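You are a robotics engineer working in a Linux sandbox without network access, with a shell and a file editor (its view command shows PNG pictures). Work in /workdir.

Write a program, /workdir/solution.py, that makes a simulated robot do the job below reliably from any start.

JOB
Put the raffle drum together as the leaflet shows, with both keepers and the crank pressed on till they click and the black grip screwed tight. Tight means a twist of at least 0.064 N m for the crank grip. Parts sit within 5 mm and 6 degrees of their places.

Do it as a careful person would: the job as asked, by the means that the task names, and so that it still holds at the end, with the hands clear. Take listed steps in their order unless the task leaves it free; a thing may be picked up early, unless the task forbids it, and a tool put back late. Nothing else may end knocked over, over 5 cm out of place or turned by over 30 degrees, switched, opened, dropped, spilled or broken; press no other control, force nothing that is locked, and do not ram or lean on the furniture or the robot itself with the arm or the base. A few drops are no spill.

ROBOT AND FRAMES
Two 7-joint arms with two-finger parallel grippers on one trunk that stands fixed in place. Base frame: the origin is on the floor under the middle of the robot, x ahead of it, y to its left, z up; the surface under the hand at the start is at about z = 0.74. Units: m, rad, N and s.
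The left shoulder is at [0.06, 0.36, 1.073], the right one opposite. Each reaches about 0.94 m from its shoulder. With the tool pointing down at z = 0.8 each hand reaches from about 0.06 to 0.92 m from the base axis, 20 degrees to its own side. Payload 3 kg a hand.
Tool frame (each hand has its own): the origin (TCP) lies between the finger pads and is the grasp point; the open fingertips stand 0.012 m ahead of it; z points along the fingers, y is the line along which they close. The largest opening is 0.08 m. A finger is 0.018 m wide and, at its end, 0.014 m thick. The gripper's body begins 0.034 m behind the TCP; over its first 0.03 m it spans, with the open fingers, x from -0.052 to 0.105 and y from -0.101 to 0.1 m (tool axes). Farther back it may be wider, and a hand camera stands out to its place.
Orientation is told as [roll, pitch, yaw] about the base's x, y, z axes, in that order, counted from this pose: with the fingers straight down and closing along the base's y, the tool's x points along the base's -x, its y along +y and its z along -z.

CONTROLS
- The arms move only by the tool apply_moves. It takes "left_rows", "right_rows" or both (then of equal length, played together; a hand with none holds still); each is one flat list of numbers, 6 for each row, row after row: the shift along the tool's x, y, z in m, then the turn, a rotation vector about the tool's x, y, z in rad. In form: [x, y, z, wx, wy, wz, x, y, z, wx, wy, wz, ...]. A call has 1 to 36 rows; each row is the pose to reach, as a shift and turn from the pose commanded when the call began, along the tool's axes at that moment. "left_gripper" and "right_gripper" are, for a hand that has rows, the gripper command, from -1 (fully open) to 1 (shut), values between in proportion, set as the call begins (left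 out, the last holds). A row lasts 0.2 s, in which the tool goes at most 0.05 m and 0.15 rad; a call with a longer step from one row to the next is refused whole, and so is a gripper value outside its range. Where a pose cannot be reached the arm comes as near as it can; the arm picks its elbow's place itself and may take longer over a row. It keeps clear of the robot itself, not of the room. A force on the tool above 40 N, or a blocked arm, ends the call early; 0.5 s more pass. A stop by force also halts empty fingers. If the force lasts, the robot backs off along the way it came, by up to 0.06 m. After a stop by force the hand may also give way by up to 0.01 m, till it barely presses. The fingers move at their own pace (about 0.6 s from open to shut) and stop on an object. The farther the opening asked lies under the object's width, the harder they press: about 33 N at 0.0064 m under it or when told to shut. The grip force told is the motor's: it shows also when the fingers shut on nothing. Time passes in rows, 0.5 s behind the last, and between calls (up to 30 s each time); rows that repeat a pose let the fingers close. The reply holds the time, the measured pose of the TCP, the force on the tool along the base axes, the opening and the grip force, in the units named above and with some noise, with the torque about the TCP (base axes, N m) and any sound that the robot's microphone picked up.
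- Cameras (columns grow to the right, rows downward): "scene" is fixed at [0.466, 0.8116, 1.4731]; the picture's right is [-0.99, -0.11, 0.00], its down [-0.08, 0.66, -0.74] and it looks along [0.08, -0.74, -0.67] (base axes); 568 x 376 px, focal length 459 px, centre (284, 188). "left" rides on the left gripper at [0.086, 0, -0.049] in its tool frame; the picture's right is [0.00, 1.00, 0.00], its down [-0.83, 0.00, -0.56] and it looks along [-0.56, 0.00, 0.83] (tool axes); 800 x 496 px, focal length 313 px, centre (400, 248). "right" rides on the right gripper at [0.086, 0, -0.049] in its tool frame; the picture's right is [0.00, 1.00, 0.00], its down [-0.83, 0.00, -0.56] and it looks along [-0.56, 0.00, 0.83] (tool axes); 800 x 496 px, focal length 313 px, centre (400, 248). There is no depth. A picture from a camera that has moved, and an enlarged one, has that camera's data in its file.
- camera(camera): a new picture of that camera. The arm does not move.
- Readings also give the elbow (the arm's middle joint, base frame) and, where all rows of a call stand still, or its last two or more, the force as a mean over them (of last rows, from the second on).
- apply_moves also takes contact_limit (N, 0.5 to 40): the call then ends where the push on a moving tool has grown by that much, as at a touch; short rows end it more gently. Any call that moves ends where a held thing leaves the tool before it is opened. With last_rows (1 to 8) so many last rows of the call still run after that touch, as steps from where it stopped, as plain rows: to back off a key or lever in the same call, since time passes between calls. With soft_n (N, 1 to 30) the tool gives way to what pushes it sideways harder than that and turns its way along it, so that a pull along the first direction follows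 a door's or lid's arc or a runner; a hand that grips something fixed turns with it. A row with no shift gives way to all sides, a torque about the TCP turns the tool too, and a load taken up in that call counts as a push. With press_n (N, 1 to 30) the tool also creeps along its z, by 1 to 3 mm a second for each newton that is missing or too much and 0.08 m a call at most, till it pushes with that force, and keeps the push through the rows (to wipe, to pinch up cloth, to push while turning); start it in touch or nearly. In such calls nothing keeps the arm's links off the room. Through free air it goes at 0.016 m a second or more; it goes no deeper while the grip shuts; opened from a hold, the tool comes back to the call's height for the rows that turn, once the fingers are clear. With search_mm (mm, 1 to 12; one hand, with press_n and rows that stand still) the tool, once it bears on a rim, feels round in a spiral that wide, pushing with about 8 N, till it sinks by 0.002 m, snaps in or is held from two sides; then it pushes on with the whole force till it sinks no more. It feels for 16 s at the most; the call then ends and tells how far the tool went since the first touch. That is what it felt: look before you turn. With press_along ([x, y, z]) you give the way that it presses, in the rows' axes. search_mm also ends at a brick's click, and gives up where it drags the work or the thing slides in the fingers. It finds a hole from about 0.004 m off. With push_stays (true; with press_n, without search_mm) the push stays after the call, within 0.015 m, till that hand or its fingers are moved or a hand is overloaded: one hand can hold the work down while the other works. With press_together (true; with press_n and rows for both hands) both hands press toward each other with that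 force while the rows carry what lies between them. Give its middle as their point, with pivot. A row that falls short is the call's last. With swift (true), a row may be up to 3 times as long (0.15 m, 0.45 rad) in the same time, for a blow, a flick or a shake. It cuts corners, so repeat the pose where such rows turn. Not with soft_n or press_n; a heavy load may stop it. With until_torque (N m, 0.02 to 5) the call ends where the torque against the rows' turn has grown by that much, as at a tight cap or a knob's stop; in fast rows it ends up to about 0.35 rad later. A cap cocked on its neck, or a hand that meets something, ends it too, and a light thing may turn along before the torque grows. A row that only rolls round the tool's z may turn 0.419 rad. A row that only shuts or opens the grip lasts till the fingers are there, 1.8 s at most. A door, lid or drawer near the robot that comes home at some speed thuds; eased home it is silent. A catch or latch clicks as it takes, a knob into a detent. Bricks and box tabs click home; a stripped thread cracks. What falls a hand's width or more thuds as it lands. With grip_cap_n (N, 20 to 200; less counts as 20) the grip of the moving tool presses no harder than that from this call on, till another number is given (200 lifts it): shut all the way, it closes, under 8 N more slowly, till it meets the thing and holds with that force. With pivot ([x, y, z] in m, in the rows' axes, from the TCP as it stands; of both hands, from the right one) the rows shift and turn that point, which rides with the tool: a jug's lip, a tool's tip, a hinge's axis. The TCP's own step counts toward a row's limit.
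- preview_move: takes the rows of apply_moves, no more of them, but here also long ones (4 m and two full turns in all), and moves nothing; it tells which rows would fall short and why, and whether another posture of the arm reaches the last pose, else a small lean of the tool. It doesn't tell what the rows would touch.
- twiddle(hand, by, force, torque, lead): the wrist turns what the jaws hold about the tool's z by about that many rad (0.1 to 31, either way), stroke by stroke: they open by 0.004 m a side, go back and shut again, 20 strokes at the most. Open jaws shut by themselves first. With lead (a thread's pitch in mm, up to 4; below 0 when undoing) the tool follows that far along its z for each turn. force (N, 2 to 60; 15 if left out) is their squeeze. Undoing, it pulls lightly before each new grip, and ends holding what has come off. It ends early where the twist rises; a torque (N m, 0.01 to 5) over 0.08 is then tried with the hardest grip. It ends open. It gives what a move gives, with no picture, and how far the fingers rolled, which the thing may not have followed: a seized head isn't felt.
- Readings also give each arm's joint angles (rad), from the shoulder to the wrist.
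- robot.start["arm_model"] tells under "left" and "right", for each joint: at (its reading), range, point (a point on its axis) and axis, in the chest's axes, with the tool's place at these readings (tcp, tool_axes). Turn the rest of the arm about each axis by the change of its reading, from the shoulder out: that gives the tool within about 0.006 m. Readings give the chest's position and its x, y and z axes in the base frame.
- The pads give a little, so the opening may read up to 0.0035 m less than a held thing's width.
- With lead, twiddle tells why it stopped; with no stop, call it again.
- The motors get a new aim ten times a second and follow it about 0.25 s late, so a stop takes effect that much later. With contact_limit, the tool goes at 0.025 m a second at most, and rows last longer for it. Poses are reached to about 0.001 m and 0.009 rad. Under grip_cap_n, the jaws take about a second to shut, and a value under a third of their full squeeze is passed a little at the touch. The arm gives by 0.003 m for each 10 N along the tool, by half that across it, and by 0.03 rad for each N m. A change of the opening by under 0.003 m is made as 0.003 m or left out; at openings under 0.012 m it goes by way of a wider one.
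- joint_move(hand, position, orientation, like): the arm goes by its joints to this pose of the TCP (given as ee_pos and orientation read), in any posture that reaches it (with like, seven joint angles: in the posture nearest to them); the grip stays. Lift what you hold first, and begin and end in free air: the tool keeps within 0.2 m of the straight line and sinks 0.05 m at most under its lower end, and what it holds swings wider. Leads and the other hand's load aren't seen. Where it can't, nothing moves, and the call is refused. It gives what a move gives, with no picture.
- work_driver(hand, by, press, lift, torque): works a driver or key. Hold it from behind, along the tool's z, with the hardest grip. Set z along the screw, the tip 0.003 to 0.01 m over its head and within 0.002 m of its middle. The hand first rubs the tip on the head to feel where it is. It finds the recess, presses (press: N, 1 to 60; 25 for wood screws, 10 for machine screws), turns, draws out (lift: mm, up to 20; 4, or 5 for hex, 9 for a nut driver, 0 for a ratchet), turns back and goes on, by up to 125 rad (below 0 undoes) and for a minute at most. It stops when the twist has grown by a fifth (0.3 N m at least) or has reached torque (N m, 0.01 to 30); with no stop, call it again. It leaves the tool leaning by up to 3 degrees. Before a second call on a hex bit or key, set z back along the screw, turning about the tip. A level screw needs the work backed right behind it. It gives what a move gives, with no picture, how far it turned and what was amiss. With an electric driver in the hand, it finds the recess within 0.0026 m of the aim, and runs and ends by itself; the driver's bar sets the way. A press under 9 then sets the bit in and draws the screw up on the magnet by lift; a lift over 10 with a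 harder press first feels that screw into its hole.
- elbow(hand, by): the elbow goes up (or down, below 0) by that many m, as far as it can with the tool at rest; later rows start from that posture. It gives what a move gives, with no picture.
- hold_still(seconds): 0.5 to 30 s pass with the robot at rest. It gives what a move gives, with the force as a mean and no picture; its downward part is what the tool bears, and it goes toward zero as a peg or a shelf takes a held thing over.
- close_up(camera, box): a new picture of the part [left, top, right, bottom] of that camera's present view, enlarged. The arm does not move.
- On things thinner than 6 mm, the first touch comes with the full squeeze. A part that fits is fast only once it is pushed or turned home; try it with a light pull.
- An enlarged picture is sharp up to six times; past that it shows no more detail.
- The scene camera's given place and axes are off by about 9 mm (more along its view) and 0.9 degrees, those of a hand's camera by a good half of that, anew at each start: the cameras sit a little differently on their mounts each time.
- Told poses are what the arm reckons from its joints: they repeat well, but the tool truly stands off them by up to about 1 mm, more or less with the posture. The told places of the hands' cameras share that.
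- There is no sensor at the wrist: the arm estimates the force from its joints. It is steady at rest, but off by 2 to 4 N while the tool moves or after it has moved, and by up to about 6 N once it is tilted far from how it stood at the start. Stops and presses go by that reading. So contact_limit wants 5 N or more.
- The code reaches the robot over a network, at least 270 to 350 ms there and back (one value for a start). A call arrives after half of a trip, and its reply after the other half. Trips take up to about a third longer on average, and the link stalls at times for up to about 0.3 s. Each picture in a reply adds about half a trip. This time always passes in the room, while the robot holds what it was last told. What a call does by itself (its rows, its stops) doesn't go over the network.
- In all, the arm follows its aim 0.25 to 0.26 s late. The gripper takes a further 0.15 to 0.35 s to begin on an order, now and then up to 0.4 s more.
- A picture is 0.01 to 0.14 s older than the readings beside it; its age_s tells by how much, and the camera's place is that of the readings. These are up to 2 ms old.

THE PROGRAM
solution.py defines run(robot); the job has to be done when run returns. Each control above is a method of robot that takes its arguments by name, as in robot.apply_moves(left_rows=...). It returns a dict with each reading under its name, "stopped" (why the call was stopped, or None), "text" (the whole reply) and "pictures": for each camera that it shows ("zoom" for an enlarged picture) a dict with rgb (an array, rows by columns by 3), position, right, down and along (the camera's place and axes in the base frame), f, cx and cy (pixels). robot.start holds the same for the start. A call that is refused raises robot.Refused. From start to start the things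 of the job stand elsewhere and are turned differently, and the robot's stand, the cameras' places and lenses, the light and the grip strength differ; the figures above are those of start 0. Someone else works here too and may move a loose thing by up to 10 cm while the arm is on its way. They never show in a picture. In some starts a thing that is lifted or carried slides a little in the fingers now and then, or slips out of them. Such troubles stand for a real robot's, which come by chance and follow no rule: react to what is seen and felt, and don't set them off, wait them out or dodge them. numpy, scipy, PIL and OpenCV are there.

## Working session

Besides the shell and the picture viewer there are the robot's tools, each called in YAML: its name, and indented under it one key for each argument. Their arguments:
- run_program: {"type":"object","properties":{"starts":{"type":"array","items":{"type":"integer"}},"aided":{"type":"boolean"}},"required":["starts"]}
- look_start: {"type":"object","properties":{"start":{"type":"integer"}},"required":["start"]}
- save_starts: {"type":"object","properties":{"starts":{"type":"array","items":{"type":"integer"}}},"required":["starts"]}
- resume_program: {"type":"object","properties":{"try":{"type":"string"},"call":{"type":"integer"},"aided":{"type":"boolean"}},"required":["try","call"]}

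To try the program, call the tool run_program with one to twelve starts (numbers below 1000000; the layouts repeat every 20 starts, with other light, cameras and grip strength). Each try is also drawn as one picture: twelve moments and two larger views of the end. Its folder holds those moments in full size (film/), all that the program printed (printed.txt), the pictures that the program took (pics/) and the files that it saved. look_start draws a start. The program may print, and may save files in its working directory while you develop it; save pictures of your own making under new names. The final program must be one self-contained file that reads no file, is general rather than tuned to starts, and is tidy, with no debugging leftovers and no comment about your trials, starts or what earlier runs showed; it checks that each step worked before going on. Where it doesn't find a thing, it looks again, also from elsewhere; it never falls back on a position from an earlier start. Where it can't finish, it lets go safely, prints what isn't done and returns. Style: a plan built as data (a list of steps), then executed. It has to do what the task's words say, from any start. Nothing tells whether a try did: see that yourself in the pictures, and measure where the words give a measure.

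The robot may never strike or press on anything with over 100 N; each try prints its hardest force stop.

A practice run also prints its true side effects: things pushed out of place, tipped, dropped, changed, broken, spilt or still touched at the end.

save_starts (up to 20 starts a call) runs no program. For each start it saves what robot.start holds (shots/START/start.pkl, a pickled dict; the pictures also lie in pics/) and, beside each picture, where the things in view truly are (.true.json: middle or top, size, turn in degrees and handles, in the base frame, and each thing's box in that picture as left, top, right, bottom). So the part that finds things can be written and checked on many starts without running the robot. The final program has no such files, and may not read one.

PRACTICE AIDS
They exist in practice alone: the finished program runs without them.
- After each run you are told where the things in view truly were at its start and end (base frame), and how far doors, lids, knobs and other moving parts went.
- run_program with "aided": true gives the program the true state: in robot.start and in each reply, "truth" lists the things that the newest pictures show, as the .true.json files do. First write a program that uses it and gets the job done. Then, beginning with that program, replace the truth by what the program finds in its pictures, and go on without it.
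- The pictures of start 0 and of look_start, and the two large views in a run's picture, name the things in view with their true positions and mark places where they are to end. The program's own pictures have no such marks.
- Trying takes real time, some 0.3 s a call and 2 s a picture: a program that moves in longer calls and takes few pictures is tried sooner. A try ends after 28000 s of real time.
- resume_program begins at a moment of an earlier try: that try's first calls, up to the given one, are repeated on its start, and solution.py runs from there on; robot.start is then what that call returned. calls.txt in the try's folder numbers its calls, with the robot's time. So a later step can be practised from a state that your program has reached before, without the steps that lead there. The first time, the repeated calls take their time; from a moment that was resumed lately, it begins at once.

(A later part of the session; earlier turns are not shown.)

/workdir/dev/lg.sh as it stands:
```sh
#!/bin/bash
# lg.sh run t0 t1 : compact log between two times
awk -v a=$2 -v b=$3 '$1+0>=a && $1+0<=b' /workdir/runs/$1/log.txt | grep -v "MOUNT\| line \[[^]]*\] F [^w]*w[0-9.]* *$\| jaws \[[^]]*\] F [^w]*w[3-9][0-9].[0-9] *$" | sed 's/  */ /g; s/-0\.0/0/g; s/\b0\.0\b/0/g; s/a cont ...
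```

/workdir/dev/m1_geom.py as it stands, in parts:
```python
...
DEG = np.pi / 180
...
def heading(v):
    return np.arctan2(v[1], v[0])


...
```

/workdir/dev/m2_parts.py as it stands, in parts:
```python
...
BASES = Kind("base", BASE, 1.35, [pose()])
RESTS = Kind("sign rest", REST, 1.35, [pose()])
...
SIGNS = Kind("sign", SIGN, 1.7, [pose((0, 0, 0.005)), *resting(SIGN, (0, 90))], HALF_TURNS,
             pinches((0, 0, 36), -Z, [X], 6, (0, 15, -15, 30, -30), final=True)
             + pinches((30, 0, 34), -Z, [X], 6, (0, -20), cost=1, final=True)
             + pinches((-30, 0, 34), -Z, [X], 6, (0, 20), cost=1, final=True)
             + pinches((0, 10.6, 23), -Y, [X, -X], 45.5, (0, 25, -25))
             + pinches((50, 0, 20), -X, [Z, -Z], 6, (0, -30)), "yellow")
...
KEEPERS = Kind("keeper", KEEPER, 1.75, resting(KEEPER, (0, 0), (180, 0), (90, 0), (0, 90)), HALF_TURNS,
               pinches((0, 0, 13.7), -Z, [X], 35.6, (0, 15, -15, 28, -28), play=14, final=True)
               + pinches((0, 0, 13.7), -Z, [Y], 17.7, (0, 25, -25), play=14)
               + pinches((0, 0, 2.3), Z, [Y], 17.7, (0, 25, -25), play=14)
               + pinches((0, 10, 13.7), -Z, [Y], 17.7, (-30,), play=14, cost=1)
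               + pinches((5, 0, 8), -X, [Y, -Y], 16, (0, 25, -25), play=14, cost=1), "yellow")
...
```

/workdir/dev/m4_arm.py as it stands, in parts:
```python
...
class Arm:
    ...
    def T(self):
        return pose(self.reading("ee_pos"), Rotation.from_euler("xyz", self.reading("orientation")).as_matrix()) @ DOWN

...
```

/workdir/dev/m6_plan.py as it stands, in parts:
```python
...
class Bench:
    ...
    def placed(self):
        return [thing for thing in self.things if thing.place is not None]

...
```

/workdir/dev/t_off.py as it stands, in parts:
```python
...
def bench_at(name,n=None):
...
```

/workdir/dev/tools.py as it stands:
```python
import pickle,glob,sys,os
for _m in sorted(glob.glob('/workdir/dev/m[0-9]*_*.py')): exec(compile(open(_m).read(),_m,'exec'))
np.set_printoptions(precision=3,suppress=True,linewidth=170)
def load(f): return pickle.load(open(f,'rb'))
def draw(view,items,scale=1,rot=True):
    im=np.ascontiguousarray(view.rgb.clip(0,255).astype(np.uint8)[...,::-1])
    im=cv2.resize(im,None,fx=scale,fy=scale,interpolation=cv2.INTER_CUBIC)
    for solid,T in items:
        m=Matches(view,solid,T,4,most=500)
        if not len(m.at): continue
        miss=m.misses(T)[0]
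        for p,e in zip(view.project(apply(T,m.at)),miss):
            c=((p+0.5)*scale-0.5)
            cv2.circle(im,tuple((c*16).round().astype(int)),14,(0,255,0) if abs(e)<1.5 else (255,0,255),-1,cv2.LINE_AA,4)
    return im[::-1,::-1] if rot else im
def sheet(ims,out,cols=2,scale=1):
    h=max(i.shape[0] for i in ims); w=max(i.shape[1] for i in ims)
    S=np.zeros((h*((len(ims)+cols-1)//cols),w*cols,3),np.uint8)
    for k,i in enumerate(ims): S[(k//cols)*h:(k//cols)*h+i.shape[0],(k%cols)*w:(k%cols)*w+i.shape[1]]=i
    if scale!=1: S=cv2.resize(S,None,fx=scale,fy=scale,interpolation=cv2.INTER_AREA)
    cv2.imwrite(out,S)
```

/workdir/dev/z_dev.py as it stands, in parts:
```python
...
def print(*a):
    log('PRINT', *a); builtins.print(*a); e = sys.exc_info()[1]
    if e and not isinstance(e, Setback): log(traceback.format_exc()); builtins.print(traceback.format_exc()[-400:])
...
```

```bash
cd /workdir && cat dev/m2_parts.py dev/m9_main.py
```

```text
# ---------------------------------------------------------------- the kit (drawn in mm)

def mirrored(outline):
    return [outline, [(-a, b) for a, b in outline]]


BASE = Solid([box((-125, 125), (-75, 75), (2, 26), 1)],
             opening((-98.5, -85.5), (-10.5, 30.5), 26) + opening((85.5, 98.5), (-10.5, 30.5), 26)
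             + opening((-60.7, 60.7), (-61.6, -54.4), 26), spacing=3)
POST = Solid([prism(outline, 0, (-6, 6), 0.7) for outline in [
    [(-18.5, -18.8), (18.5, -18.8), (20, -17.3), (20, 0), (-20, 0), (-20, -17.3)],
    [(-27, 0), (27, 0), (15, 96), (-15, 96)],
    *mirrored([(4.5, 96), (15, 96), (15, 123.9), (7.1, 123.9), (4.5, 120)])]], spacing=1.5)
SIGN = Solid([prism(sum(mirrored([(60, 0), (60, 32), (57, 35.9), (51, 38.8), (42, 41.6), (30, 43.7), (15, 45.2),
                                  (0, 45.7)]), []), 1, (-3, 3), 0.75)], spacing=1.5)
REST = Solid([box((-30, 30), ys, (0, z)) for ys, z in (((-18, -3.7), 13), ((-3.7, 3.7), 4.5), ((3.7, 18), 13))],
             spacing=1.5)
SQUARE_END = Solid([box((103, 120), (-2.75, 2.75), (-2.75, 2.75))], spacing=0.5)
HEXAGON = np.array([(np.cos(a), np.sin(a)) for a in np.arange(6) * 60 * DEG])
DRUM = Solid([prism(HEXAGON * 63, 0, (-59.7, -56)), prism(HEXAGON * 63, 0, (56, 59.7)),
              prism(HEXAGON * 61, 0, (-56, 56)),
              lathe([(-85.3, 10.95), (-59.7, 10.95)], 0), lathe([(59.7, 10.95), (85.3, 10.95)], 0),
              lathe([(-103.2, 4), (-85.3, 4)], 0), lathe([(85.3, 4), (103, 4)], 0),
              *SQUARE_END.pieces], spacing=1.5)
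HATCH = Solid([], [edge for x, y in ((41.2, 23.2), (38.8, 20.8)) for up in (1, -1)
                   for edge in opening((-x, x), (-y, y), 54.5, up)])
KEEPER = Solid([box((-8.9, 8.9), (-17.82, 17.82), (0, 16.1), 0.94)],
               opening((-6.4, 6.4), (-15.4, 15.4), 0, up=-1), spacing=0.6)
CRANK = Solid([lathe([(0, 9.96), (18, 9.96)], 2), box((-6.42, 6.42), (-63.75, -7), (0, 9), 1.75),
               lathe([(9, 2.8), (19.2, 2.8), (20, 2)], 2, centre=(0, -55))],
              opening((-3.3, 3.3), (-3.3, 3.3), 18), spacing=0.8)
GRIP = Solid([lathe(profile, 2, sides=48) for profile in (
    [(0, 9.8), (11, 9.9)], [(11, 9.9), (15, 10.45)], [(15, 10.45), (25, 12.5), (34.5, 12.5), (39.7, 9)])])


def printed_line(a, b):
    """A line on the leaflet's leaning board, between two points given across and up the board."""
    board = pose((0, -0.0965, 0.0015), X * 63 * DEG)
    return (*apply(board, np.array([(*a, 0.1), (*b, 0.1)]) * MM), board[:3, 2], board[:3, 2])


LEAFLET = Solid([prism([(-96.5, 1.5), (-94, 0), (41, 264.6), (38.3, 266)], 0, (-210, 210))],
                [printed_line((u, 10), (u, 273)) for u in (-67, 67)]
                + [printed_line((-200, v), (200, v)) for v in (98, 186, 273)], spacing=5)


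def pad_outline(side):
    corners = np.array([
        (-7.62, 7.92, -7.21), (-8.41, -0.01, -6.63), (-8.23, -0.16, -0.29), (-8.23, 1.4, 1.99),
        (-8.45, -0.08, 4.41), (-8.15, -0.03, 7.99), (-5.72, -0.15, 10.24), (-2.65, 0.11, 11.21),
        (0.84, 0.75, 10.19), (2.92, -0.26, 10.57), (6.31, -0.09, 10.53), (6.85, 10.36, 10.22),
        (9.18, 9.31, 7.17), (9.28, 9.26, -7.03), (9.56, 7.9, -7.21)])
    corners = (corners + (0.4, 40, 0)) * (1, side, 1) * MM
    return [(a, b, X, X) for a, b in zip(corners, np.roll(corners, -1, 0))]


OPEN_PADS = Solid([], pad_outline(1) + pad_outline(-1), spacing=0.4)
FINGER = Solid([prism(sum(mirrored([(9, -7), (9, 8), (5, 11.5)]), []), 1, (0, 14.5)),
                prism([(7.5, -7), (16, -7), (26.5, -23), (26.5, -35), (11, -35)], 0, (-10.5, 10.5))], spacing=3)
PALM = Solid([
    Convex([(x * sx, y * sy, z) for x, y, z in [(20, 101, -34), (32, 104, -100)]
            for sx in (-1, 1) for sy in (-1, 1)]),
    box((-53, -27), (-19, 19), (-88, -50)),
    prism([(112, -73), (96, -49), (70, -64), (87, -90)], 1, (-21, 21)),
    prism([(80, -70), (85, -85), (30, -105), (30, -90)], 1, (-8, 8))], spacing=8)


def gripper(T, opening):
    return [(PALM, T)] + [(FINGER, T @ side @ pose((0, opening / 2, 0))) for side in HALF_TURNS]


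@dataclass(eq=False)
class Grasp:
    """The tool's pose on a part. Only `final` grasps serve to put the part in its place."""
    G: np.ndarray
    width: float
    opening: float
    cost: float
    final: bool


def pinches(point, approach, camera_sides, width, tilts=(0,), play=16, cost=0.0, final=False):
    """Grasps at a point (mm), for each side that the camera may be on and each tilt about the pads' axis."""
    return [Grasp(frame(np.array(point) * MM, approach, side) @ spin(Y, tilt * DEG), width * MM,
                  (width + play) * MM, cost + abs(tilt - tilts[0]) / 25, final)
            for side in camera_sides for tilt in tilts]


def all_round(points, closing, width):
    """Narrow grasps from all sides at the points (mm), with the pads closing along that axis."""
    sides = [frame(np.array(point) * MM, way, np.roll(closing, 1)) @ spin(X, 90 * DEG)
             for point in points for way in (closing, -closing)]
    return [Grasp(side @ spin(Y, angle * DEG) @ pose(-short * MM * Z), width * MM, (width + 9) * MM, short / 8, False)
            for side in sides for angle in range(0, 360, 18) for short in (3, 7.5, 10.5)]


def resting(solid, *ways):
    """The solid's poses on a table, centred on the origin, after turns about y and then x (degrees)."""
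    rests = [spin(X, roll * DEG) @ spin(Y, pitch * DEG) for pitch, roll in ways]
    return [pose(-np.r_[apply(T, solid.centre)[:2], apply(T, solid.corners)[:, 2].min()]) @ T for T in rests]


@dataclass(eq=False)
class Kind:
    """A sort of thing: the merit that a sighting of it needs, how it can lie (the usual way first), the turns
    that leave it the same, its grasps, its colour, how high it is lifted, and the axis of its round hub."""
    name: str
    solid: Solid
    merit: float
    rests: list
    twins: list = field(default_factory=lambda: [pose()])
    grasps: list = field(default_factory=list)
    tone: str = None
    lift: float = 0.05
    axis: np.ndarray = None


HALF_TURNS = [pose(), spin(Z, np.pi)]
LEAFLETS = Kind("leaflet", LEAFLET, 0.9, [pose()])
BASES = Kind("base", BASE, 1.35, [pose()])
RESTS = Kind("sign rest", REST, 1.35, [pose()])
POSTS = Kind("post", POST, 1.3, resting(POST, (-90, 0)), HALF_TURNS,
             pinches((0, 0, 114), -Z, [X], 30, (0, 15, -15, 30, -30), final=True)
             + pinches((7.7, 0, 35), -X, [Z, -Z], 46, (0, 20, -20, 35, -35))
             + pinches((7.7, 0, 65), -X, [Z, -Z], 38.5, (0, 20, -20), play=11, cost=1))
SIGNS = Kind("sign", SIGN, 1.7, [pose((0, 0, 0.005)), *resting(SIGN, (0, 90))], HALF_TURNS,
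             pinches((0, 0, 36), -Z, [X], 6, (0, 15, -15, 30, -30), final=True)
             + pinches((30, 0, 34), -Z, [X], 6, (0, -20), cost=1, final=True)
             + pinches((-30, 0, 34), -Z, [X], 6, (0, 20), cost=1, final=True)
             + pinches((0, 10.6, 23), -Y, [X, -X], 45.5, (0, 25, -25))
             + pinches((50, 0, 20), -X, [Z, -Z], 6, (0, -30)), "yellow")
DRUMS = Kind("drum", DRUM, 1.0, [pose((0, 0, 0.0546))], [pose()],
             pinches((-72.7, 0, 4), -Z, [-X], 22, (-20, -30), play=24, final=True)
             + pinches((72.7, 0, 4), -Z, [X], 22, (-20, -30), play=24, final=True), lift=0.09, axis=X)
KEEPERS = Kind("keeper", KEEPER, 1.75, resting(KEEPER, (0, 0), (180, 0), (90, 0), (0, 90)), HALF_TURNS,
               pinches((0, 0, 13.7), -Z, [X], 35.6, (0, 15, -15, 28, -28), play=14, final=True)
               + pinches((0, 0, 13.7), -Z, [Y], 17.7, (0, 25, -25), play=14)
               + pinches((0, 0, 2.3), Z, [Y], 17.7, (0, 25, -25), play=14)
               + pinches((0, 10, 13.7), -Z, [Y], 17.7, (-30,), play=14, cost=1)
               + pinches((5, 0, 8), -X, [Y, -Y], 16, (0, 25, -25), play=14, cost=1), "yellow")
CRANKS = Kind("crank", CRANK, 1.6, resting(CRANK, (0, 0), (180, -1.8), (90, 3.4), (-90, 3.4)), [pose()],
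              pinches((0, 0, 17), -Z, [Y], 19.5, (0, -15, 15, -28, 28), play=14, final=True)
              + pinches((0, 0, 17), -Z, [-Y], 19.5, (0, -15, 15, -28, 28), play=14, cost=1.5, final=True)
              + pinches((0, -30, 4), Z, [Y, -Y], 12.4, (0, 25, -25), play=14)
              + pinches((6, -34, 4.5), -X, [Y, -Y], 9, (0, 30, -30), play=14)
              + pinches((-6, -34, 4.5), X, [Y, -Y], 9, (0, 30, -30), play=14), "yellow", axis=Z)
GRIPS = Kind("grip", GRIP, 1.75, resting(GRIP, (-84, 0), (0, 0), (180, 0)), [spin(Z, k * 90 * DEG) for k in range(4)],
             pinches((0, 0, 32), -Z, [X], 24, final=True)
             + pinches((3.5, 0, 5), -X, [-Z, Z], 19.5, (0, 20, -20, 32, -32), play=18)
             + pinches((0, 0, 3), Z, [X], 19.5), "black")

MAKESHIFT_GRASPS = {
    POSTS: [*all_round([(0, 0, -9), (0, 0, 60)], Y, 40), *all_round([(0, 0, 35)], Y, 46),
            *all_round([(0, 0, 98), (0, 0, 116)], Y, 31), *all_round([(0, 0, -8), (0, 0, 35), (0, 0, 100)], X, 12)],
    SIGNS: [*all_round([(x, 0, 23) for x in (-25, 0, 25)], Z, 45),
            *all_round([(-50, 0, 20), (50, 0, 20), (0, 0, 10), (0, 0, 35)], Y, 6)],
    KEEPERS: [*all_round([(0, y, 8) for y in (-11, 0, 11)], X, 17.7), *all_round([(0, 0, 8)], Y, 35.6),
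              *all_round([(0, y, 8) for y in (-11, 0, 11)], Z, 16)],
    CRANKS: [*all_round([(0, -30, 4.5), (0, -54, 4.5)], X, 12.4), *all_round([(0, -34, 4.5)], Z, 9),
             *all_round([(0, 0, 9)], X, 19.5), *all_round([(0, 0, 9)], Z, 18)],
    GRIPS: [*all_round([(0, 0, 6)], Y, 19.5), *all_round([(0, 0, 30)], Y, 24), *all_round([(0, 0, 20)], Z, 39.5)]}
POST_HOLDS = (pinches((0, 0, 101), -Z, [X, -X], 31, (0, 8, -8), play=44)
              + pinches((0, 0, 106), -Z, [X, -X], 30, (15, -15, 30, -30), play=44, cost=0.5))
DRUM_HOLDS = sum((pinches((x, 0, 80), -Z, [X, -X], 30, (0, 15, -15, 30, -30), play=0) for x in (-40, 0)), [])
STEADYING = POST_HOLDS + DRUM_HOLDS
FINGERTIPS = pinches((0, 0, 14), -Z, turns(2, np.arange(0, 360, 30) * DEG) @ X, 0, (0, 25, -25, -45), play=0)
CRANK_HOLDS = pinches((0, 0, 18), -Z, [Y, -Y], 19.5, play=14)


@dataclass(eq=False)
class Joint:
    """How a part goes onto its host: down the z axis of one of the seats, the last `depth` mm of it in touch.

    It slides to within `short` mm of the seat without force, from no farther off than `catch` (mm along x and y).
    `play` is how far it may sit off its seat (mm and degrees). `guide` is the hole or pin that takes it."""
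    part: Kind
    host: Kind
    seats: list
    depth: float
    short: float
    catch: tuple
    play: tuple
    guide: Solid = None
    fastening: str = "loose"
    steadied: bool = False


MORTISE = Joint(POSTS, BASES, [pose((x, 0.01, 0.026)) for x in (-0.092, 0.092)], depth=19, short=4, catch=(0.6, 1.3),
                play=(1, 1, 0.6, 0.5, 1.5, 0.7), guide=Solid([], opening((-6.5, 6.5), (-20.5, 20.5), 0), 0.5))
SLOT = Joint(SIGNS, BASES, [pose((0, -0.058, 0.017))], depth=9, short=4, catch=(0.6, 0.5),
             play=(1, 1, 0.6, 3, 1, 1), guide=Solid([], opening((-60.7, 60.7), (-3.6, 3.6), 9), 0.5))
FORKS = Joint(DRUMS, BASES, [pose((0, 0.01, 0.126))], depth=35, short=5, catch=(0.8, 2),
              play=(1, 1, 0.6, 15, 0.1, 0.1))
FORK_TOP = Joint(KEEPERS, POSTS, [pose((0, 0, 0.113))], depth=11, short=5, catch=(1.1, 1.1),
                 play=(0.5, 0.5, 0.6, 1, 1, 1), fastening="click")
SQUARE = Joint(CRANKS, DRUMS, [frame((0.103, 0, 0), X, Y)], depth=17, short=7, catch=(0.7, 0.7),
               play=(1, 1, 0.6, 0.3, 0.3, 10), guide=Solid([box((-2.75, 2.75), (-2.75, 2.75), (0, 17))], spacing=0.5),
               fastening="click", steadied=True)
STUD = Joint(GRIPS, CRANKS, [pose((0, -0.055, 0.009))], depth=11, short=6.5, catch=(0.7, 0.7),
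             play=(0.3, 0.3, 2, 0.3, 0.3, 0.01), fastening="thread", steadied=True)
JOINT_OF = {joint.part: joint for joint in (MORTISE, SLOT, FORKS, FORK_TOP, SQUARE, STUD)}


@dataclass(eq=False)
class Thing:
    """A thing and its place: on the table, in an arm's fingers or on its host (the `parent`); None if unknown."""
    kind: Kind
    place: np.ndarray = None
    parent: object = None
    joint: Joint = None
    seat: np.ndarray = None

    @property
    def T(self):
        return self.place if self.parent is None else self.parent.T @ self.place

    @T.setter
    def T(self, T):
        self.place = T if self.parent is None else inv(self.parent.T) @ T

    @property
    def body(self):
        return self.kind.solid, self.T

    def lay(self, T):
        """Notes that the thing lies loose at T or, with None, that it is lost."""
        self.place, self.parent, self.joint, self.seat = T, None, None, None


# ---------------------------------------------------------------- the plan

@dataclass(eq=False)
class Step:
    text: str
    skill: object
    arguments: tuple = ()


PLAN = [
    Step("find the parts", Job.survey),
    Step("move parts that would be shut in away from the base", Job.clear_site),
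    Step("stand both posts in the base", Job.mount, (MORTISE,)),
    Step("set the sign in its slot", Job.mount, (SLOT,)),
    Step("lay the drum in the forks", Job.mount, (FORKS,)),
    Step("press both keepers on till they click", Job.mount, (FORK_TOP,)),
    Step("see which side of the drum the hatch is on", Job.find_hatch),
    Step("press the crank on till it clicks", Job.mount, (SQUARE,)),
    Step("start the grip on the crank's stud", Job.mount, (STUD,)),
    Step("screw the grip tight", Job.tighten),
    Step("let the crank hang down", Job.turn_crank, (HANGING,)),
    Step("check the drum with the hands clear", Job.inspect),
]
TRIES = 8


def run(robot):
    """Works through the plan. After a setback it looks round afresh and goes on with what isn't done."""
    job, setbacks, reached = Job(robot), [], 0
    while all(setbacks.count(step) < TRIES for step in PLAN):
        try:
            for number, step in enumerate(PLAN):
                reached = max(reached, number)
                step.skill(job, *step.arguments)
            print("The raffle drum is put together.")
            return
        except Exception as setback:  # whatever went wrong, the robot must not be left holding things
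            print(f"Setback while trying to {step.text}: {setback}.")
            setbacks.append(step)
    for clear_up in (job.empty_hands, job.empty_hands, *(partial(job.park, arm) for arm in job.bench.arms)):
        try:
            clear_up()
        except Exception as setback:
            print(f"Setback while letting go: {setback}.")
    print("Not done: " + "; ".join(step.text for step in PLAN[reached:]) + ".")
```

```bash
cd /workdir && cat runs/036_start240/printed.txt | cut -c1-200; ls runs/036_start240 | head; grep -n "Setback\|slip" runs/036_start240/log.txt | cut -c1-170 | head -30; cat dev/z_dev.py | head -120
```

```text
Setback while trying to stand both posts in the base: the post slipped out of the fingers.
Setback while trying to press both keepers on till they click: the keeper slipped out of the fingers.
Setback while trying to press both keepers on till they click: found no way to get at the place of the keeper.
Setback while trying to press both keepers on till they click: the keeper isn't where it was.
Setback while trying to press both keepers on till they click: found no way to get at the place of the keeper.
Setback while trying to press both keepers on till they click: found no way to get at the place of the keeper.
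Setback while trying to press both keepers on till they click: found no way to get at the place of the keeper.
Not done: press both keepers on till they click; see which side of the drum the hatch is on; press the crank on till it clicks; start the grip on the crank's stud; screw the grip tight; let the crank 
calls.txt
film
film.png
log.txt
pics
printed.txt
rec.pkl
solution.py
76: 191.4  PRINT Setback while trying to stand both posts in the base: the post slipped out of the fingers.
257: 510.9  PRINT Setback while trying to press both keepers on till they click: the keeper slipped out of the fingers.
278: 578.8  PRINT Setback while trying to press both keepers on till they click: found no way to get at the place of the keeper.
327: 750.5  PRINT Setback while trying to press both keepers on till they click: the keeper isn't where it was.
348: 822.5  PRINT Setback while trying to press both keepers on till they click: found no way to get at the place of the keeper.
367: 872.3  PRINT Setback while trying to press both keepers on till they click: found no way to get at the place of the keeper.
386: 905.5  PRINT Setback while trying to press both keepers on till they click: found no way to get at the place of the keeper.


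# ======== dev logging ========
import pickle, time, traceback, sys, builtins
np.set_printoptions(precision=2, suppress=True, linewidth=200)
_f = open('log.txt', 'a'); _depth = [0]; _J = []; _views = []; _rec = []
def log(*a):
    c = _J[0].bench.arms[0].readings['clock'] if _J else 0
    builtins.print('%6.1f' % c, ' ' * _depth[0], *a, file=_f, flush=True)
def print(*a):
    log('PRINT', *a); builtins.print(*a); e = sys.exc_info()[1]
    if e and not isinstance(e, Setback): log(traceback.format_exc()); builtins.print(traceback.format_exc()[-400:])
def _d(A, B): return '[%s | %s]' % tuple(' '.join('%.1f' % x for x in v) for v in np.split(twist(inv(A) @ B) / np.repeat([MM, DEG], 3), 2))
def _n(x):
    if isinstance(x, Thing): return x.kind.name
    if isinstance(x, Arm): return x.name
    if isinstance(x, Joint): return x.part.name
    if isinstance(x, Move): return '%s g%s c%.1f at%s' % (x.arm.name, [k.grasps.index(x.grasp) for k in KIT if x.grasp in k.grasps][:1], x.cost, x.T[:3, 3].round(3).tolist())
    if isinstance(x, list): return '[%d]' % len(x) if len(x) > 3 or not all(isinstance(y, Thing) for y in x) else str([_n(y) for y in x])
    return str(x)[:60]
def _trace(cls, name):
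    f = getattr(cls, name)
    def g(self, *a, **k):
        log(name.upper(), *map(_n, a)); _depth[0] += 1
        try: return f(self, *a, **k)
        finally: _depth[0] -= 1
    setattr(cls, name, g)
    for s in PLAN:
        if s.skill is f: s.skill = g
for _x in 'survey bring take pick hand_over put set_down seat press_home steady make_room mount turn_crank tighten inspect'.split(): _trace(Job, _x)
_init = Job.__init__
def _i(self, robot): _init(self, robot); _J[:] = [self]
Job.__init__ = _i
_call = Arm.call
def _c(self, control, **k):
    def ctl(**k):
        try: r = control(**k)
        except self.robot.Refused as e: log('refused', e); raise
        self.readings.update(r)
        extra = [l for l in r['text'].split('\n') if not l.startswith(('left_', 'right_', 'chest', 'clock', 'stopped')) and 'joints allow' not in l and 'stops so far' not in l]
        tag = 'swing' if 'like' in k else 'twiddle' if 'by' in k else 'jaws' if self.name + '_gripper' in k else 'touch' if 'contact_limit' in k else 'line'
        far = gap(self.aim, self.T)[0] > 0.002 or 'like' in k and np.abs(self.q - k['like']).max() > 0.15
        if tag != 'swing' or extra or r['stopped'] or far:
            log('.', self.name[0], tag, _d(self.aim, self.T), 'F', self.reading('ft_force').tolist(), 'w%.1f' % (self.width * 1000), (r['stopped'] or '')[:70], extra or '', 'POSTURE %s %s' % (self.q, np.array(k['like'])) if 'like' in k and far else '')
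        return r
    return _call(self, ctl, **k)
Arm.call = _c
_cal = Arm.calibrate
def _k(self):
    r = _cal(self); log('cal', self.name, r and _d(np.eye(4), self.fix)); return r
Arm.calibrate = _k
_SOL = {id(v): k for k, v in list(globals().items()) if isinstance(v, Solid)}
def _state():
    b = _J[0].bench
    ix = lambda p: None if p is None else p.name if isinstance(p, Arm) else b.things.index(p)
    return [(t.place, ix(t.parent), t.joint and t.joint.part.name, t.seat) for t in b.things]
_look = look; _pic = Arm.picture; _last = []
def _p(self, *a, **k): _last[:] = [_pic(self, *a, **k)]; return _last[0]
Arm.picture = _p
def look(bench, arm, points=None, **k):
    v = _look(bench, arm, points, **k); v.id = len(_views); p = {k: x for k, x in _last[0].items() if k != 'rgb'}
    _views.append(dict(pic=p, sum=int(np.asarray(_last[0]['rgb'], np.int64).sum()), fix=v.fix, arm=arm.name, state=_state(), tools=[a.T for a in bench.arms],
                       scene=[(bench.things.index(k) if isinstance(k, Thing) else None, _SOL[id(s)], T) for k, (s, T) in v.scene.items()]))
    return v
_sight = sight
def sight(thing, views, *a):
    f = _sight(thing, views, *a); _rec.append(('sight', _J[0].bench.things.index(thing), [v.id for v in views], _state(), f.T, f.score))
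    log('sight', thing.kind.name, [v.id for v in views], '%.2f/%.2f' % (f.score, f.share), _d(thing.T, f.T), 'seat' + _d(thing.parent.T @ thing.seat, f.T) if thing.joint else ''); return f
_fit = fit; _best = [0]
def fit(*a, **k):
    f = _fit(*a, **k); _best.append(f.score); return f
_ll = sight_load
def sight_load(p, view):
    before = p.place; _best[:] = []; st = _state(); f = _ll(p, view); P = inv(view.tool) @ f.T
    log('load', p.kind.name, view.id, '%.2f %.2f' % (_best[0], f.score), _d(np.eye(4), P @ inv(before)), 'vs grasp', _d(np.eye(4), P @ p.parent.grasp.G), 'SLID%d' % len(_best) if len(_best) > 1 else '')
    _rec.append(('load', _J[0].bench.things.index(p), [view.id], st, P, f.score))
    return f
_oas = on_a_seat
def on_a_seat(bench, kind, views):
    _best[:] = [0]; f = _oas(bench, kind, views); log('on_a_seat', kind.name, '%.2f' % max(_best), f is not None); return f
_fr = find_roll; _ev = evidence; _evs = []
def evidence(*a, **k): _evs.append(_ev(*a, **k)); return _evs[-1]
def find_roll(bench, views):
    _evs[:] = []; _fr(bench, views); log('roll', np.round(_evs).tolist())
TRIES = 6
_search = search
def search(kind, *a, **k):
    f = _search(kind, *a, **k); log('search', kind.name, f[0] is not None and f[0][:3, 3].round(3).tolist(), f[1]); return f
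_examine = examine
def examine(kind, T, views):
    f = _examine(kind, T, views); log('examine', kind.name, [v.id for v in views], f is not None and (f[:3, 3].round(3).tolist(), f[2, :3].round(2).tolist()))
    if f is not None: _rec.append(('examine', KIT.index(kind), [v.id for v in views], _state(), f, 1))
    return f
_h = Job.height
def _hh(self, *a): r = _h(self, *a); log('height %.1f' % (r * 1000)); return r
Job.height = _hh
_run = run
def run(robot):
    t0 = time.time()
    try: _run(robot)
    except Exception: log(traceback.format_exc()); builtins.print(traceback.format_exc()[-700:])
    finally:
        pickle.dump((_views, _rec, _J[0].bench.top and {k: v for k, v in _J[0].bench.top.__dict__.items() if k != 'views'}, _state(), {k: v for k, v in _J[0].bench.arms[0].readings.items() if k != 'pictures'}), open('rec.pkl', 'wb'))
        log('END real %.0f cpu %.0f views %d' % (time.time() - t0, time.process_time(), len(_views)))
```

```bash
cd /workdir && cat dev/t_off.py; cat dev/rec.py; sed -n 280,296p dev/m6_plan.py
```

```text
# offline Bench from a dev run's record: b,P,R=bench_at('026_start45', view id or None for the end)
import sys; _a=sys.argv; sys.argv=['x']
exec(open('/workdir/dev/t_plan.py').read())
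exec(open('/workdir/dev/rec.py').read().split("if __name__")[0].split('\n',2)[2]); sys.argv=_a
def bench_at(name,n=None):
    R=Rec(name); s=int(name.split('start')[1]); st=load(f'/workdir/shots/{s%20}/start.pkl'); arms=[FA(None,k,st) for k in ('left','right')]
    b=Bench(arms,K); b.top=TableTop.__new__(TableTop); b.top.__dict__=R.top; b.top.clear=b.top.space([])
    for a in arms: a.put(a.parked)
    for t,(p,par,j,seat) in zip(b.things,R.end if n is None else R.views[n]['state']):
        t.place=p; t.parent=None if par is None else arms[par=='right'] if isinstance(par,str) else b.things[par]
        if j: t.joint=JOINT_OF[t.kind]; t.seat=min(t.joint.seats,key=lambda S:gap(S,seat)[0])
        if isinstance(par,str):
            g=min(t.kind.grasps,key=lambda g:np.dot(gap(g.G,inv(p)),(30,1))); t.parent.load=t; t.parent.grasp=g if gap(g.G,inv(p))[0]<4*MM and gap(g.G,inv(p))[1]<5*DEG else replace(g,G=inv(p)); t.parent.put(t.parent.q,g.width)
    return b,Planner(b),R
# offline access to a dev run: R=Rec('023_start0'); R.view(i); R.bench(state)
exec(open('/workdir/dev/tools.py').read())
import json
class Tool:
    def __init__(s,T): s.T=T
class Rec:
    def __init__(s,d):
        s.d=glob.glob(f'/workdir/runs/{d}')[0]; s.views,s.rec,s.top,s.end,s.readings=load(s.d+'/rec.pkl'); s.files=None; s.cache={}
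    def file(s,i):
        if s.files is None: s.files=[(f[:-5]+'.png',json.load(open(f))) for f in sorted(glob.glob(s.d+'/pics/*.json'))]
        v=s.views[i]
        for f,j in s.files:
            if np.abs(np.array(j['position'])-v['pic']['position']).max()<3e-4 and abs(j['f']-v['pic']['f'])<1 and int(cv2.imread(f).astype(np.int64).sum())==v['sum']: return f
    def things(s,state,tools):
        T=[Thing(k) for k in KIT]; J={j.part.name:j for j in (MORTISE,SLOT,FORKS,FORK_TOP,SQUARE,STUD)}
        for t,(p,par,j,seat) in zip(T,state):
            t.place,t.joint,t.seat=p,j and J[j],seat
            t.parent=None if par is None else Tool(tools[par=='right']) if isinstance(par,str) else T[par]
        return T
    def at(s,i): return s.things(s.views[i]['state'],s.views[i]['tools'])
    def view(s,i,things=None):
        m=s.views[i]; things=things or s.at(i)
        if i not in s.cache: s.cache[i]=View(dict(m['pic'],rgb=cv2.imread(s.file(i))[...,::-1]),m['fix'])
        v=copy.copy(s.cache[i]); v.id=i
        v.scene={(n if k is None else things[k]):(globals()[name],T) for n,(k,name,T) in enumerate(m['scene'])}
        return v
    def show(s,ids,out='/workdir/pics/a.png',cols=2,scale=0.8,over=True):
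        ims=[]
        for i in ids:
            T=s.at(i); v=s.view(i,T); im=np.ascontiguousarray(v.rgb.clip(0,255).astype(np.uint8)[...,::-1])
            for kind,k,vs,st,P,sc in s.rec*over:
                if vs[-1]==i or (len(vs)>2 and i in vs):
                    u=v.onto(T[k]); P=v.tool@P if kind=='load' else P; m=Matches(u,KIT[k].solid,P,4,most=200)
                    if len(m.at):
                        for p,e in zip(v.project(apply(P,m.at)),m.misses(P)[0]): cv2.circle(im,tuple((p*16).round().astype(int)),16,(0,255,0) if abs(e)<1.5 else (255,0,255),-1,cv2.LINE_AA,4)
            im=np.ascontiguousarray(im[::-1,::-1]); cv2.putText(im,str(i),(5,25),0,0.8,(255,255,0),2); ims.append(im)
        if out: sheet(ims,out,cols,scale)
        return ims
if __name__=='__main__' and sys.argv[0].endswith('rec.py'):
    ids=list(map(int,sys.argv[2:])); Rec(sys.argv[1]).show(ids,cols=2 if len(ids)<5 else 3,scale=0.8 if len(ids)<5 else 0.6,over=not os.environ.get('RAW'))

    def part_for(self, joint):
        """A part that can be brought to the joint, if possible the one nearest to the base; None if there is none."""
        base = self.bench.the(BASES)
        parts = sorted(self.bench.spare(joint.part), key=lambda part: (not part.parent, gap(part.T, base.T)[0]))
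        return next((part for part in parts if self.route(part, joint)), None)

    def ready(self, joint):
        """Whether the joint can be made without moving the base."""
        judge = Planner(self.bench, 0.16, 4 * MM) if joint is SQUARE else Planner(self.bench, 0.1)
        return self.at_hand(joint.part) and judge.workable(joint) and (joint is STUD or bool(self.part_for(joint)))

    def spots(self, thing, keep_out):
        """Poses in which a part could be laid down, on bare table and well apart from all else."""
        top, solid = self.bench.top, thing.kind.solid
        others = [other.body for other in self.bench.placed() if other is not thing]
        spare = top.space(others + list(keep_out)) - solid.radius
```

```bash
cd /workdir && W=140 dev/lg.sh 036_start240 495 830 | grep -v "search \(post\|drum\|base\|leaflet\|crank\|grip\)\|examine \(crank\|grip\)\|on_a_seat\| roll " | head -90
```

```text
 498.9 . l touch [0.4 0.1 0.1 | 0.1 0.2 -0.2] F [0.4, 0.9, -0.9] w49.6 
 498.9 sight keeper [55] 1.00/1.00 [-0.2 -0.2 -0.1 | 0 0 0.3] 
 498.9 sight keeper [54, 55] 0.99/1.00 [0.2 0.1 0.1 | 0 0 -0.1] 
 500.7 . l touch [0.4 0 0 | 0.1 0.2 0] F [0.5, 0.9, -1.2] w49.6 
 504.5 SEAT keeper left g[0] c0.6 at[0.711, 0.057, 0.88]
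 510.9 . l swing [41.6 -3.4 17.7 | 0.1 0.4 0.2] F [-1.6, -4.2, -1.4] w0.0 stopped (left hand): the held thing left the tool; the commanded p
 510.9 PRINT Setback while trying to press both keepers on till they click: the keeper slipped out of the fingers.
 510.9 SURVEY
 540.5 sight leaflet [56, 58, 60, 62] 0.92/0.39 [-0.9 0.1 -0.1 | 0 0 0] 
 540.5 sight base [56, 58, 60, 62] 0.95/0.67 [1.8 -0.9 -0.2 | 0 0 0] 
 540.5 sight drum [57, 59, 61, 63] 0.89/0.91 [-0.3 0 -0.3 | -8.5 -0.1 0.1] seat[0.2 0.1 0 | -8.8 -0.1 0]
 540.5 sight post [57, 59, 61, 63] 0.95/0.75 [-0.7 -0.3 -0.1 | 0 0.3 0.3] seat[-0.3 -0.5 0 | -0.2 0.1 0.5]
 540.5 sight post [57, 59, 61, 63] 0.93/0.50 [0 -1.0 -0.4 | 0.1 -0.4 -0.1] seat[0.3 -0.9 0.1 | 0 -0.2 -0.1]
 540.5 sight sign [57, 59, 61, 63] 0.99/0.67 [-0.9 -0.4 -0.6 | -0.7 0.3 -0.1] seat[-0.3 -0.6 -0.3 | -1.1 -0.1 0]
 540.5 sight sign rest [56, 58, 60, 62] 0.98/1.00 [0.4 -1.0 0.8 | 0 0 0.2] 
 540.5 sight crank [56, 58, 60, 62] 0.89/1.00 [0.2 0.2 -0.2 | 0 0 -1.2] 
 540.5 sight grip [56, 58, 60, 62] 0.91/1.00 [0.1 -0.4 0.3 | -0.5 0 -0.1] 
 540.5 sight keeper [57, 59, 61, 63] 0.92/1.00 [0 0.6 -0.4 | -0.1 0.4 0.1] seat[-0.2 0.6 -0.3 | 0 -0.3 0.1]
 540.5 search keeper [0.529, 0.251, 0.748] False
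 578.8 examine keeper [64, 65, 66, 67] ([0.53, 0.251, 0.747], [-1.0, 0, 0])
 578.8 MAKE_ROOM keeper
 578.8 PRINT Setback while trying to press both keepers on till they click: found no way to get at the place of the keeper.
 578.8 SURVEY
 621.9 sight leaflet [68, 70, 72, 74] 0.91/0.39 [-0.1 0.3 -0.2 | 0 0 0] 
 621.9 sight base [68, 70, 72, 74] 0.97/0.53 [-0.1 0.2 -0.2 | 0 0 0] 
 621.9 sight drum [69, 71, 73, 75] 0.91/0.91 [0.2 0.1 0.4 | 0.1 0 0] seat[0.4 0.2 0.3 | -8.7 -0.1 0]
 621.9 sight post [69, 71, 73, 75] 0.92/0.76 [0.1 0 0.3 | 0 0 0] seat[-0.2 -0.5 0.3 | -0.2 0.1 0.5]
 621.9 sight post [69, 71, 73, 75] 0.96/0.49 [0.2 -0.1 0 | 0.1 0.1 -0.1] seat[0.4 -1.1 0 | 0.1 -0.1 -0.3]
 621.9 sight sign [69, 71, 73, 75] 0.97/0.67 [0.2 0 -0.1 | -0.2 0 0] seat[-0.1 -0.6 -0.4 | -1.3 -0.1 -0.1]
 621.9 sight sign rest [68, 70, 72, 74] 0.97/0.70 [0 0.2 0.1 | 0 0 -0.2] 
 621.9 sight crank [68, 70, 72, 74] 0.90/1.00 [-0.2 -0.1 -0.1 | 0 0 1.0] 
 621.9 sight grip [68, 70, 72, 74] 0.91/1.00 [0 0 -0.1 | 0 0 0] 
 621.9 sight keeper [69, 71, 73, 75] 0.88/1.00 [0 0.2 0.2 | 0.1 -0.1 -0.1] seat[-0.2 0.8 -0.1 | 0 -0.4 0]
 621.9 sight keeper [68, 70, 72, 74] 0.94/0.47 [0.3 0.7 -1.5 | 0.8 0 0] 
 628.3 . l jaws [-0.3 -0.3 0 | -0.2 0 0] F [0.1, 0, -1.4] w0.0 
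 633.9 sight keeper [76] 0.64/0.47 [-0.1 -0.3 2.1 | -0.1 0 0] 
 640.6 . l touch [0.3 0.1 -0.3 | -0.1 0 0.1] F [-0.4, -0.4, -0.1] w0.0 
 640.6 sight keeper [77] 0.96/0.26 [0 -0.4 -0.5 | -0.4 0 0] 
 640.6 sight keeper [76, 77] 0.99/0.21 [1.4 0.6 -0.3 | 0.2 0 0] 
 642.3 . l touch [0.2 0.4 0.5 | -0.1 0 0.2] F [-0.6, -1.5, -1.1] w0.0 
 644.0 . l touch [0.2 0.5 -20.2 | -0.1 -0.1 0.2] F [-1.1, -0.1, -0.8] w0.0 stopped in row 4 (left hand): the force on the tool changed by as
 651.1 . l touch [0.6 0.2 -2.8 | 0 0.2 0.1] F [2.4, -3.5, 5.7] w0.0 
 652.1 . l jaws [0.6 0.2 -2.8 | 0 0.2 0.1] F [2.2, -3.5, 6.0] w0.0 
 654.4 SURVEY
 685.1 sight leaflet [78, 80, 82, 84] 0.91/0.40 [0.1 0 -0.1 | 0 0 0] 
 685.1 sight base [78, 80, 82, 84] 0.97/0.53 [-0.1 -0.1 0 | 0 0 0] 
 685.1 sight drum [79, 81, 83, 85] 0.90/0.91 [0 -0.1 0.1 | 0 0 0] seat[0.4 0.2 0.5 | -8.7 -0.1 0]
 685.1 sight post [79, 81, 83, 85] 0.94/0.76 [0 0 0.1 | 0 0 -0.1] seat[-0.2 -0.5 0.4 | -0.2 0.1 0.4]
 685.1 sight post [79, 81, 83, 85] 0.94/0.49 [-0.1 0.1 0 | 0 0.1 0.1] seat[0.4 -0.9 0 | 0.1 -0.1 -0.1]
 685.1 sight sign [79, 81, 83, 85] 0.98/0.67 [-0.1 0.1 0.1 | 0.2 0.1 0.1] seat[-0.2 -0.5 -0.4 | -1.1 0 0]
 685.1 sight sign rest [78, 80, 82, 84] 0.09/1.00 [-2.9 0.8 0 | 0 0 1.0] 
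 685.1 sight crank [78, 80, 82, 84] 0.90/1.00 [0 0.1 0.3 | 0 0 0.6] 
 685.1 sight grip [78, 80, 82, 84] 0.92/1.00 [0.1 0.2 0.1 | 0.5 0 0] 
 685.1 sight keeper [79, 81, 83, 85] 0.91/1.00 [0 -0.1 0 | -0.1 0.2 0] seat[-0.3 0.7 -0.1 | 0 -0.3 0]
 685.1 search sign rest [0.55, 0.344, 0.741] True
 685.1 search keeper [0.549, 0.332, 0.749] False
 726.6 examine keeper [86, 87, 88, 89] ([0.533, 0.328, 0.749], [-1.0, 0, 0])
 745.9 . l jaws [-0.5 0 0 | 0.1 0.3 0] F [0.4, -1.7, -1.9] w0.0 
 750.5 sight keeper [90] 0.47/0.89 [0.2 0.2 -0.7 | -0.4 0 0] 
 750.5 PRINT Setback while trying to press both keepers on till they click: the keeper isn't where it was.
 750.5 SURVEY
 783.5 sight leaflet [91, 93, 95, 97] 0.92/0.40 [0 0.2 -0.1 | 0 0 0] 
 783.5 sight base [91, 93, 95, 97] 0.97/0.55 [0.1 0.1 -0.1 | 0 0 0] 
 783.5 sight drum [92, 94, 96, 98] 0.91/0.91 [0 0.1 0 | 0.1 0 0] seat[0.4 0.3 0.4 | -8.6 -0.1 0]
 783.5 sight post [92, 94, 96, 98] 0.95/0.76 [-0.1 0.2 0 | 0.1 0 0] seat[-0.3 -0.3 0.4 | -0.1 0.2 0.4]
 783.5 sight post [92, 94, 96, 98] 0.93/0.49 [-0.1 0.1 0 | 0 0 0.1] seat[0.3 -0.9 0 | 0.1 -0.1 0]
 783.5 sight sign [92, 94, 96, 98] 0.97/0.67 [0.1 0 0 | 0 0 0] seat[-0.2 -0.6 -0.3 | -1.1 -0.1 0]
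 783.5 sight sign rest [91, 93, 95, 97] 0.97/1.00 [-0.2 -0.1 -0.3 | 0 0 -0.1] 
 783.5 sight crank [91, 93, 95, 97] 0.90/1.00 [-0.1 0 -0.2 | 0 0 -0.2] 
 783.5 sight grip [91, 93, 95, 97] 0.92/1.00 [-0.2 -0.2 -0.1 | -0.1 0 0] 
 783.5 sight keeper [92, 94, 96, 98] 0.91/1.00 [0.1 0 -0.1 | -0.1 -0.1 -0.3] seat[-0.2 0.7 -0.2 | -0.1 -0.3 -0.3]
 783.5 search keeper [0.549, 0.332, 0.749] False
 822.5 examine keeper [99, 100, 101, 102] ([0.549, 0.331, 0.751], [-0.98, 05, -0.19])
 822.5 MAKE_ROOM keeper
 822.5 PRINT Setback while trying to press both keepers on till they click: found no way to get at the place of the keeper.
 822.5 SURVEY
```

```bash
cd /workdir && export OMP_NUM_THREADS=1 OPENBLAS_NUM_THREADS=1 && python - <<'E'
exec(open('dev/t_off.py').read())
for n in (55,76,86,None):
    b,P,R=bench_at('036_start240',n)
    print(n,[(t.kind.name,t.T[:3,3].round(3).tolist(),round(heading(t.T[:,0])/DEG)) for t in b.placed() if t.kind in (KEEPERS,RESTS,BASES,SIGNS)])
E
RAW=1 python dev/rec.py 036_start240 64 65 76 77 86 90
```

```text
55 [('base', [0.691, 0.148, 0.741], -84), ('sign', [0.633, 0.141, 0.758], -84), ('sign rest', [0.551, 0.244, 0.74], -79), ('keeper', [0.691, 0.24, 0.88], -84), ('keeper', [0.491, 0.349, 0.741], 8)]
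76 [('base', [0.69, 0.146, 0.74], -84), ('sign', [0.632, 0.14, 0.757], -84), ('sign rest', [0.55, 0.243, 0.741], -79), ('keeper', [0.69, 0.238, 0.879], -84), ('keeper', [0.529, 0.252, 0.747], 56)]
86 [('base', [0.69, 0.146, 0.74], -84), ('sign', [0.632, 0.14, 0.757], -84), ('sign rest', [0.55, 0.344, 0.741], 101), ('keeper', [0.69, 0.238, 0.879], -84), ('keeper', [0.549, 0.332, 0.749], 6)]
None [('base', [0.69, 0.146, 0.74], -84), ('sign', [0.632, 0.14, 0.757], -84), ('sign rest', [0.55, 0.344, 0.74], 101), ('keeper', [0.69, 0.239, 0.879], -84), ('keeper', [0.55, 0.332, 0.749], 26)]
```

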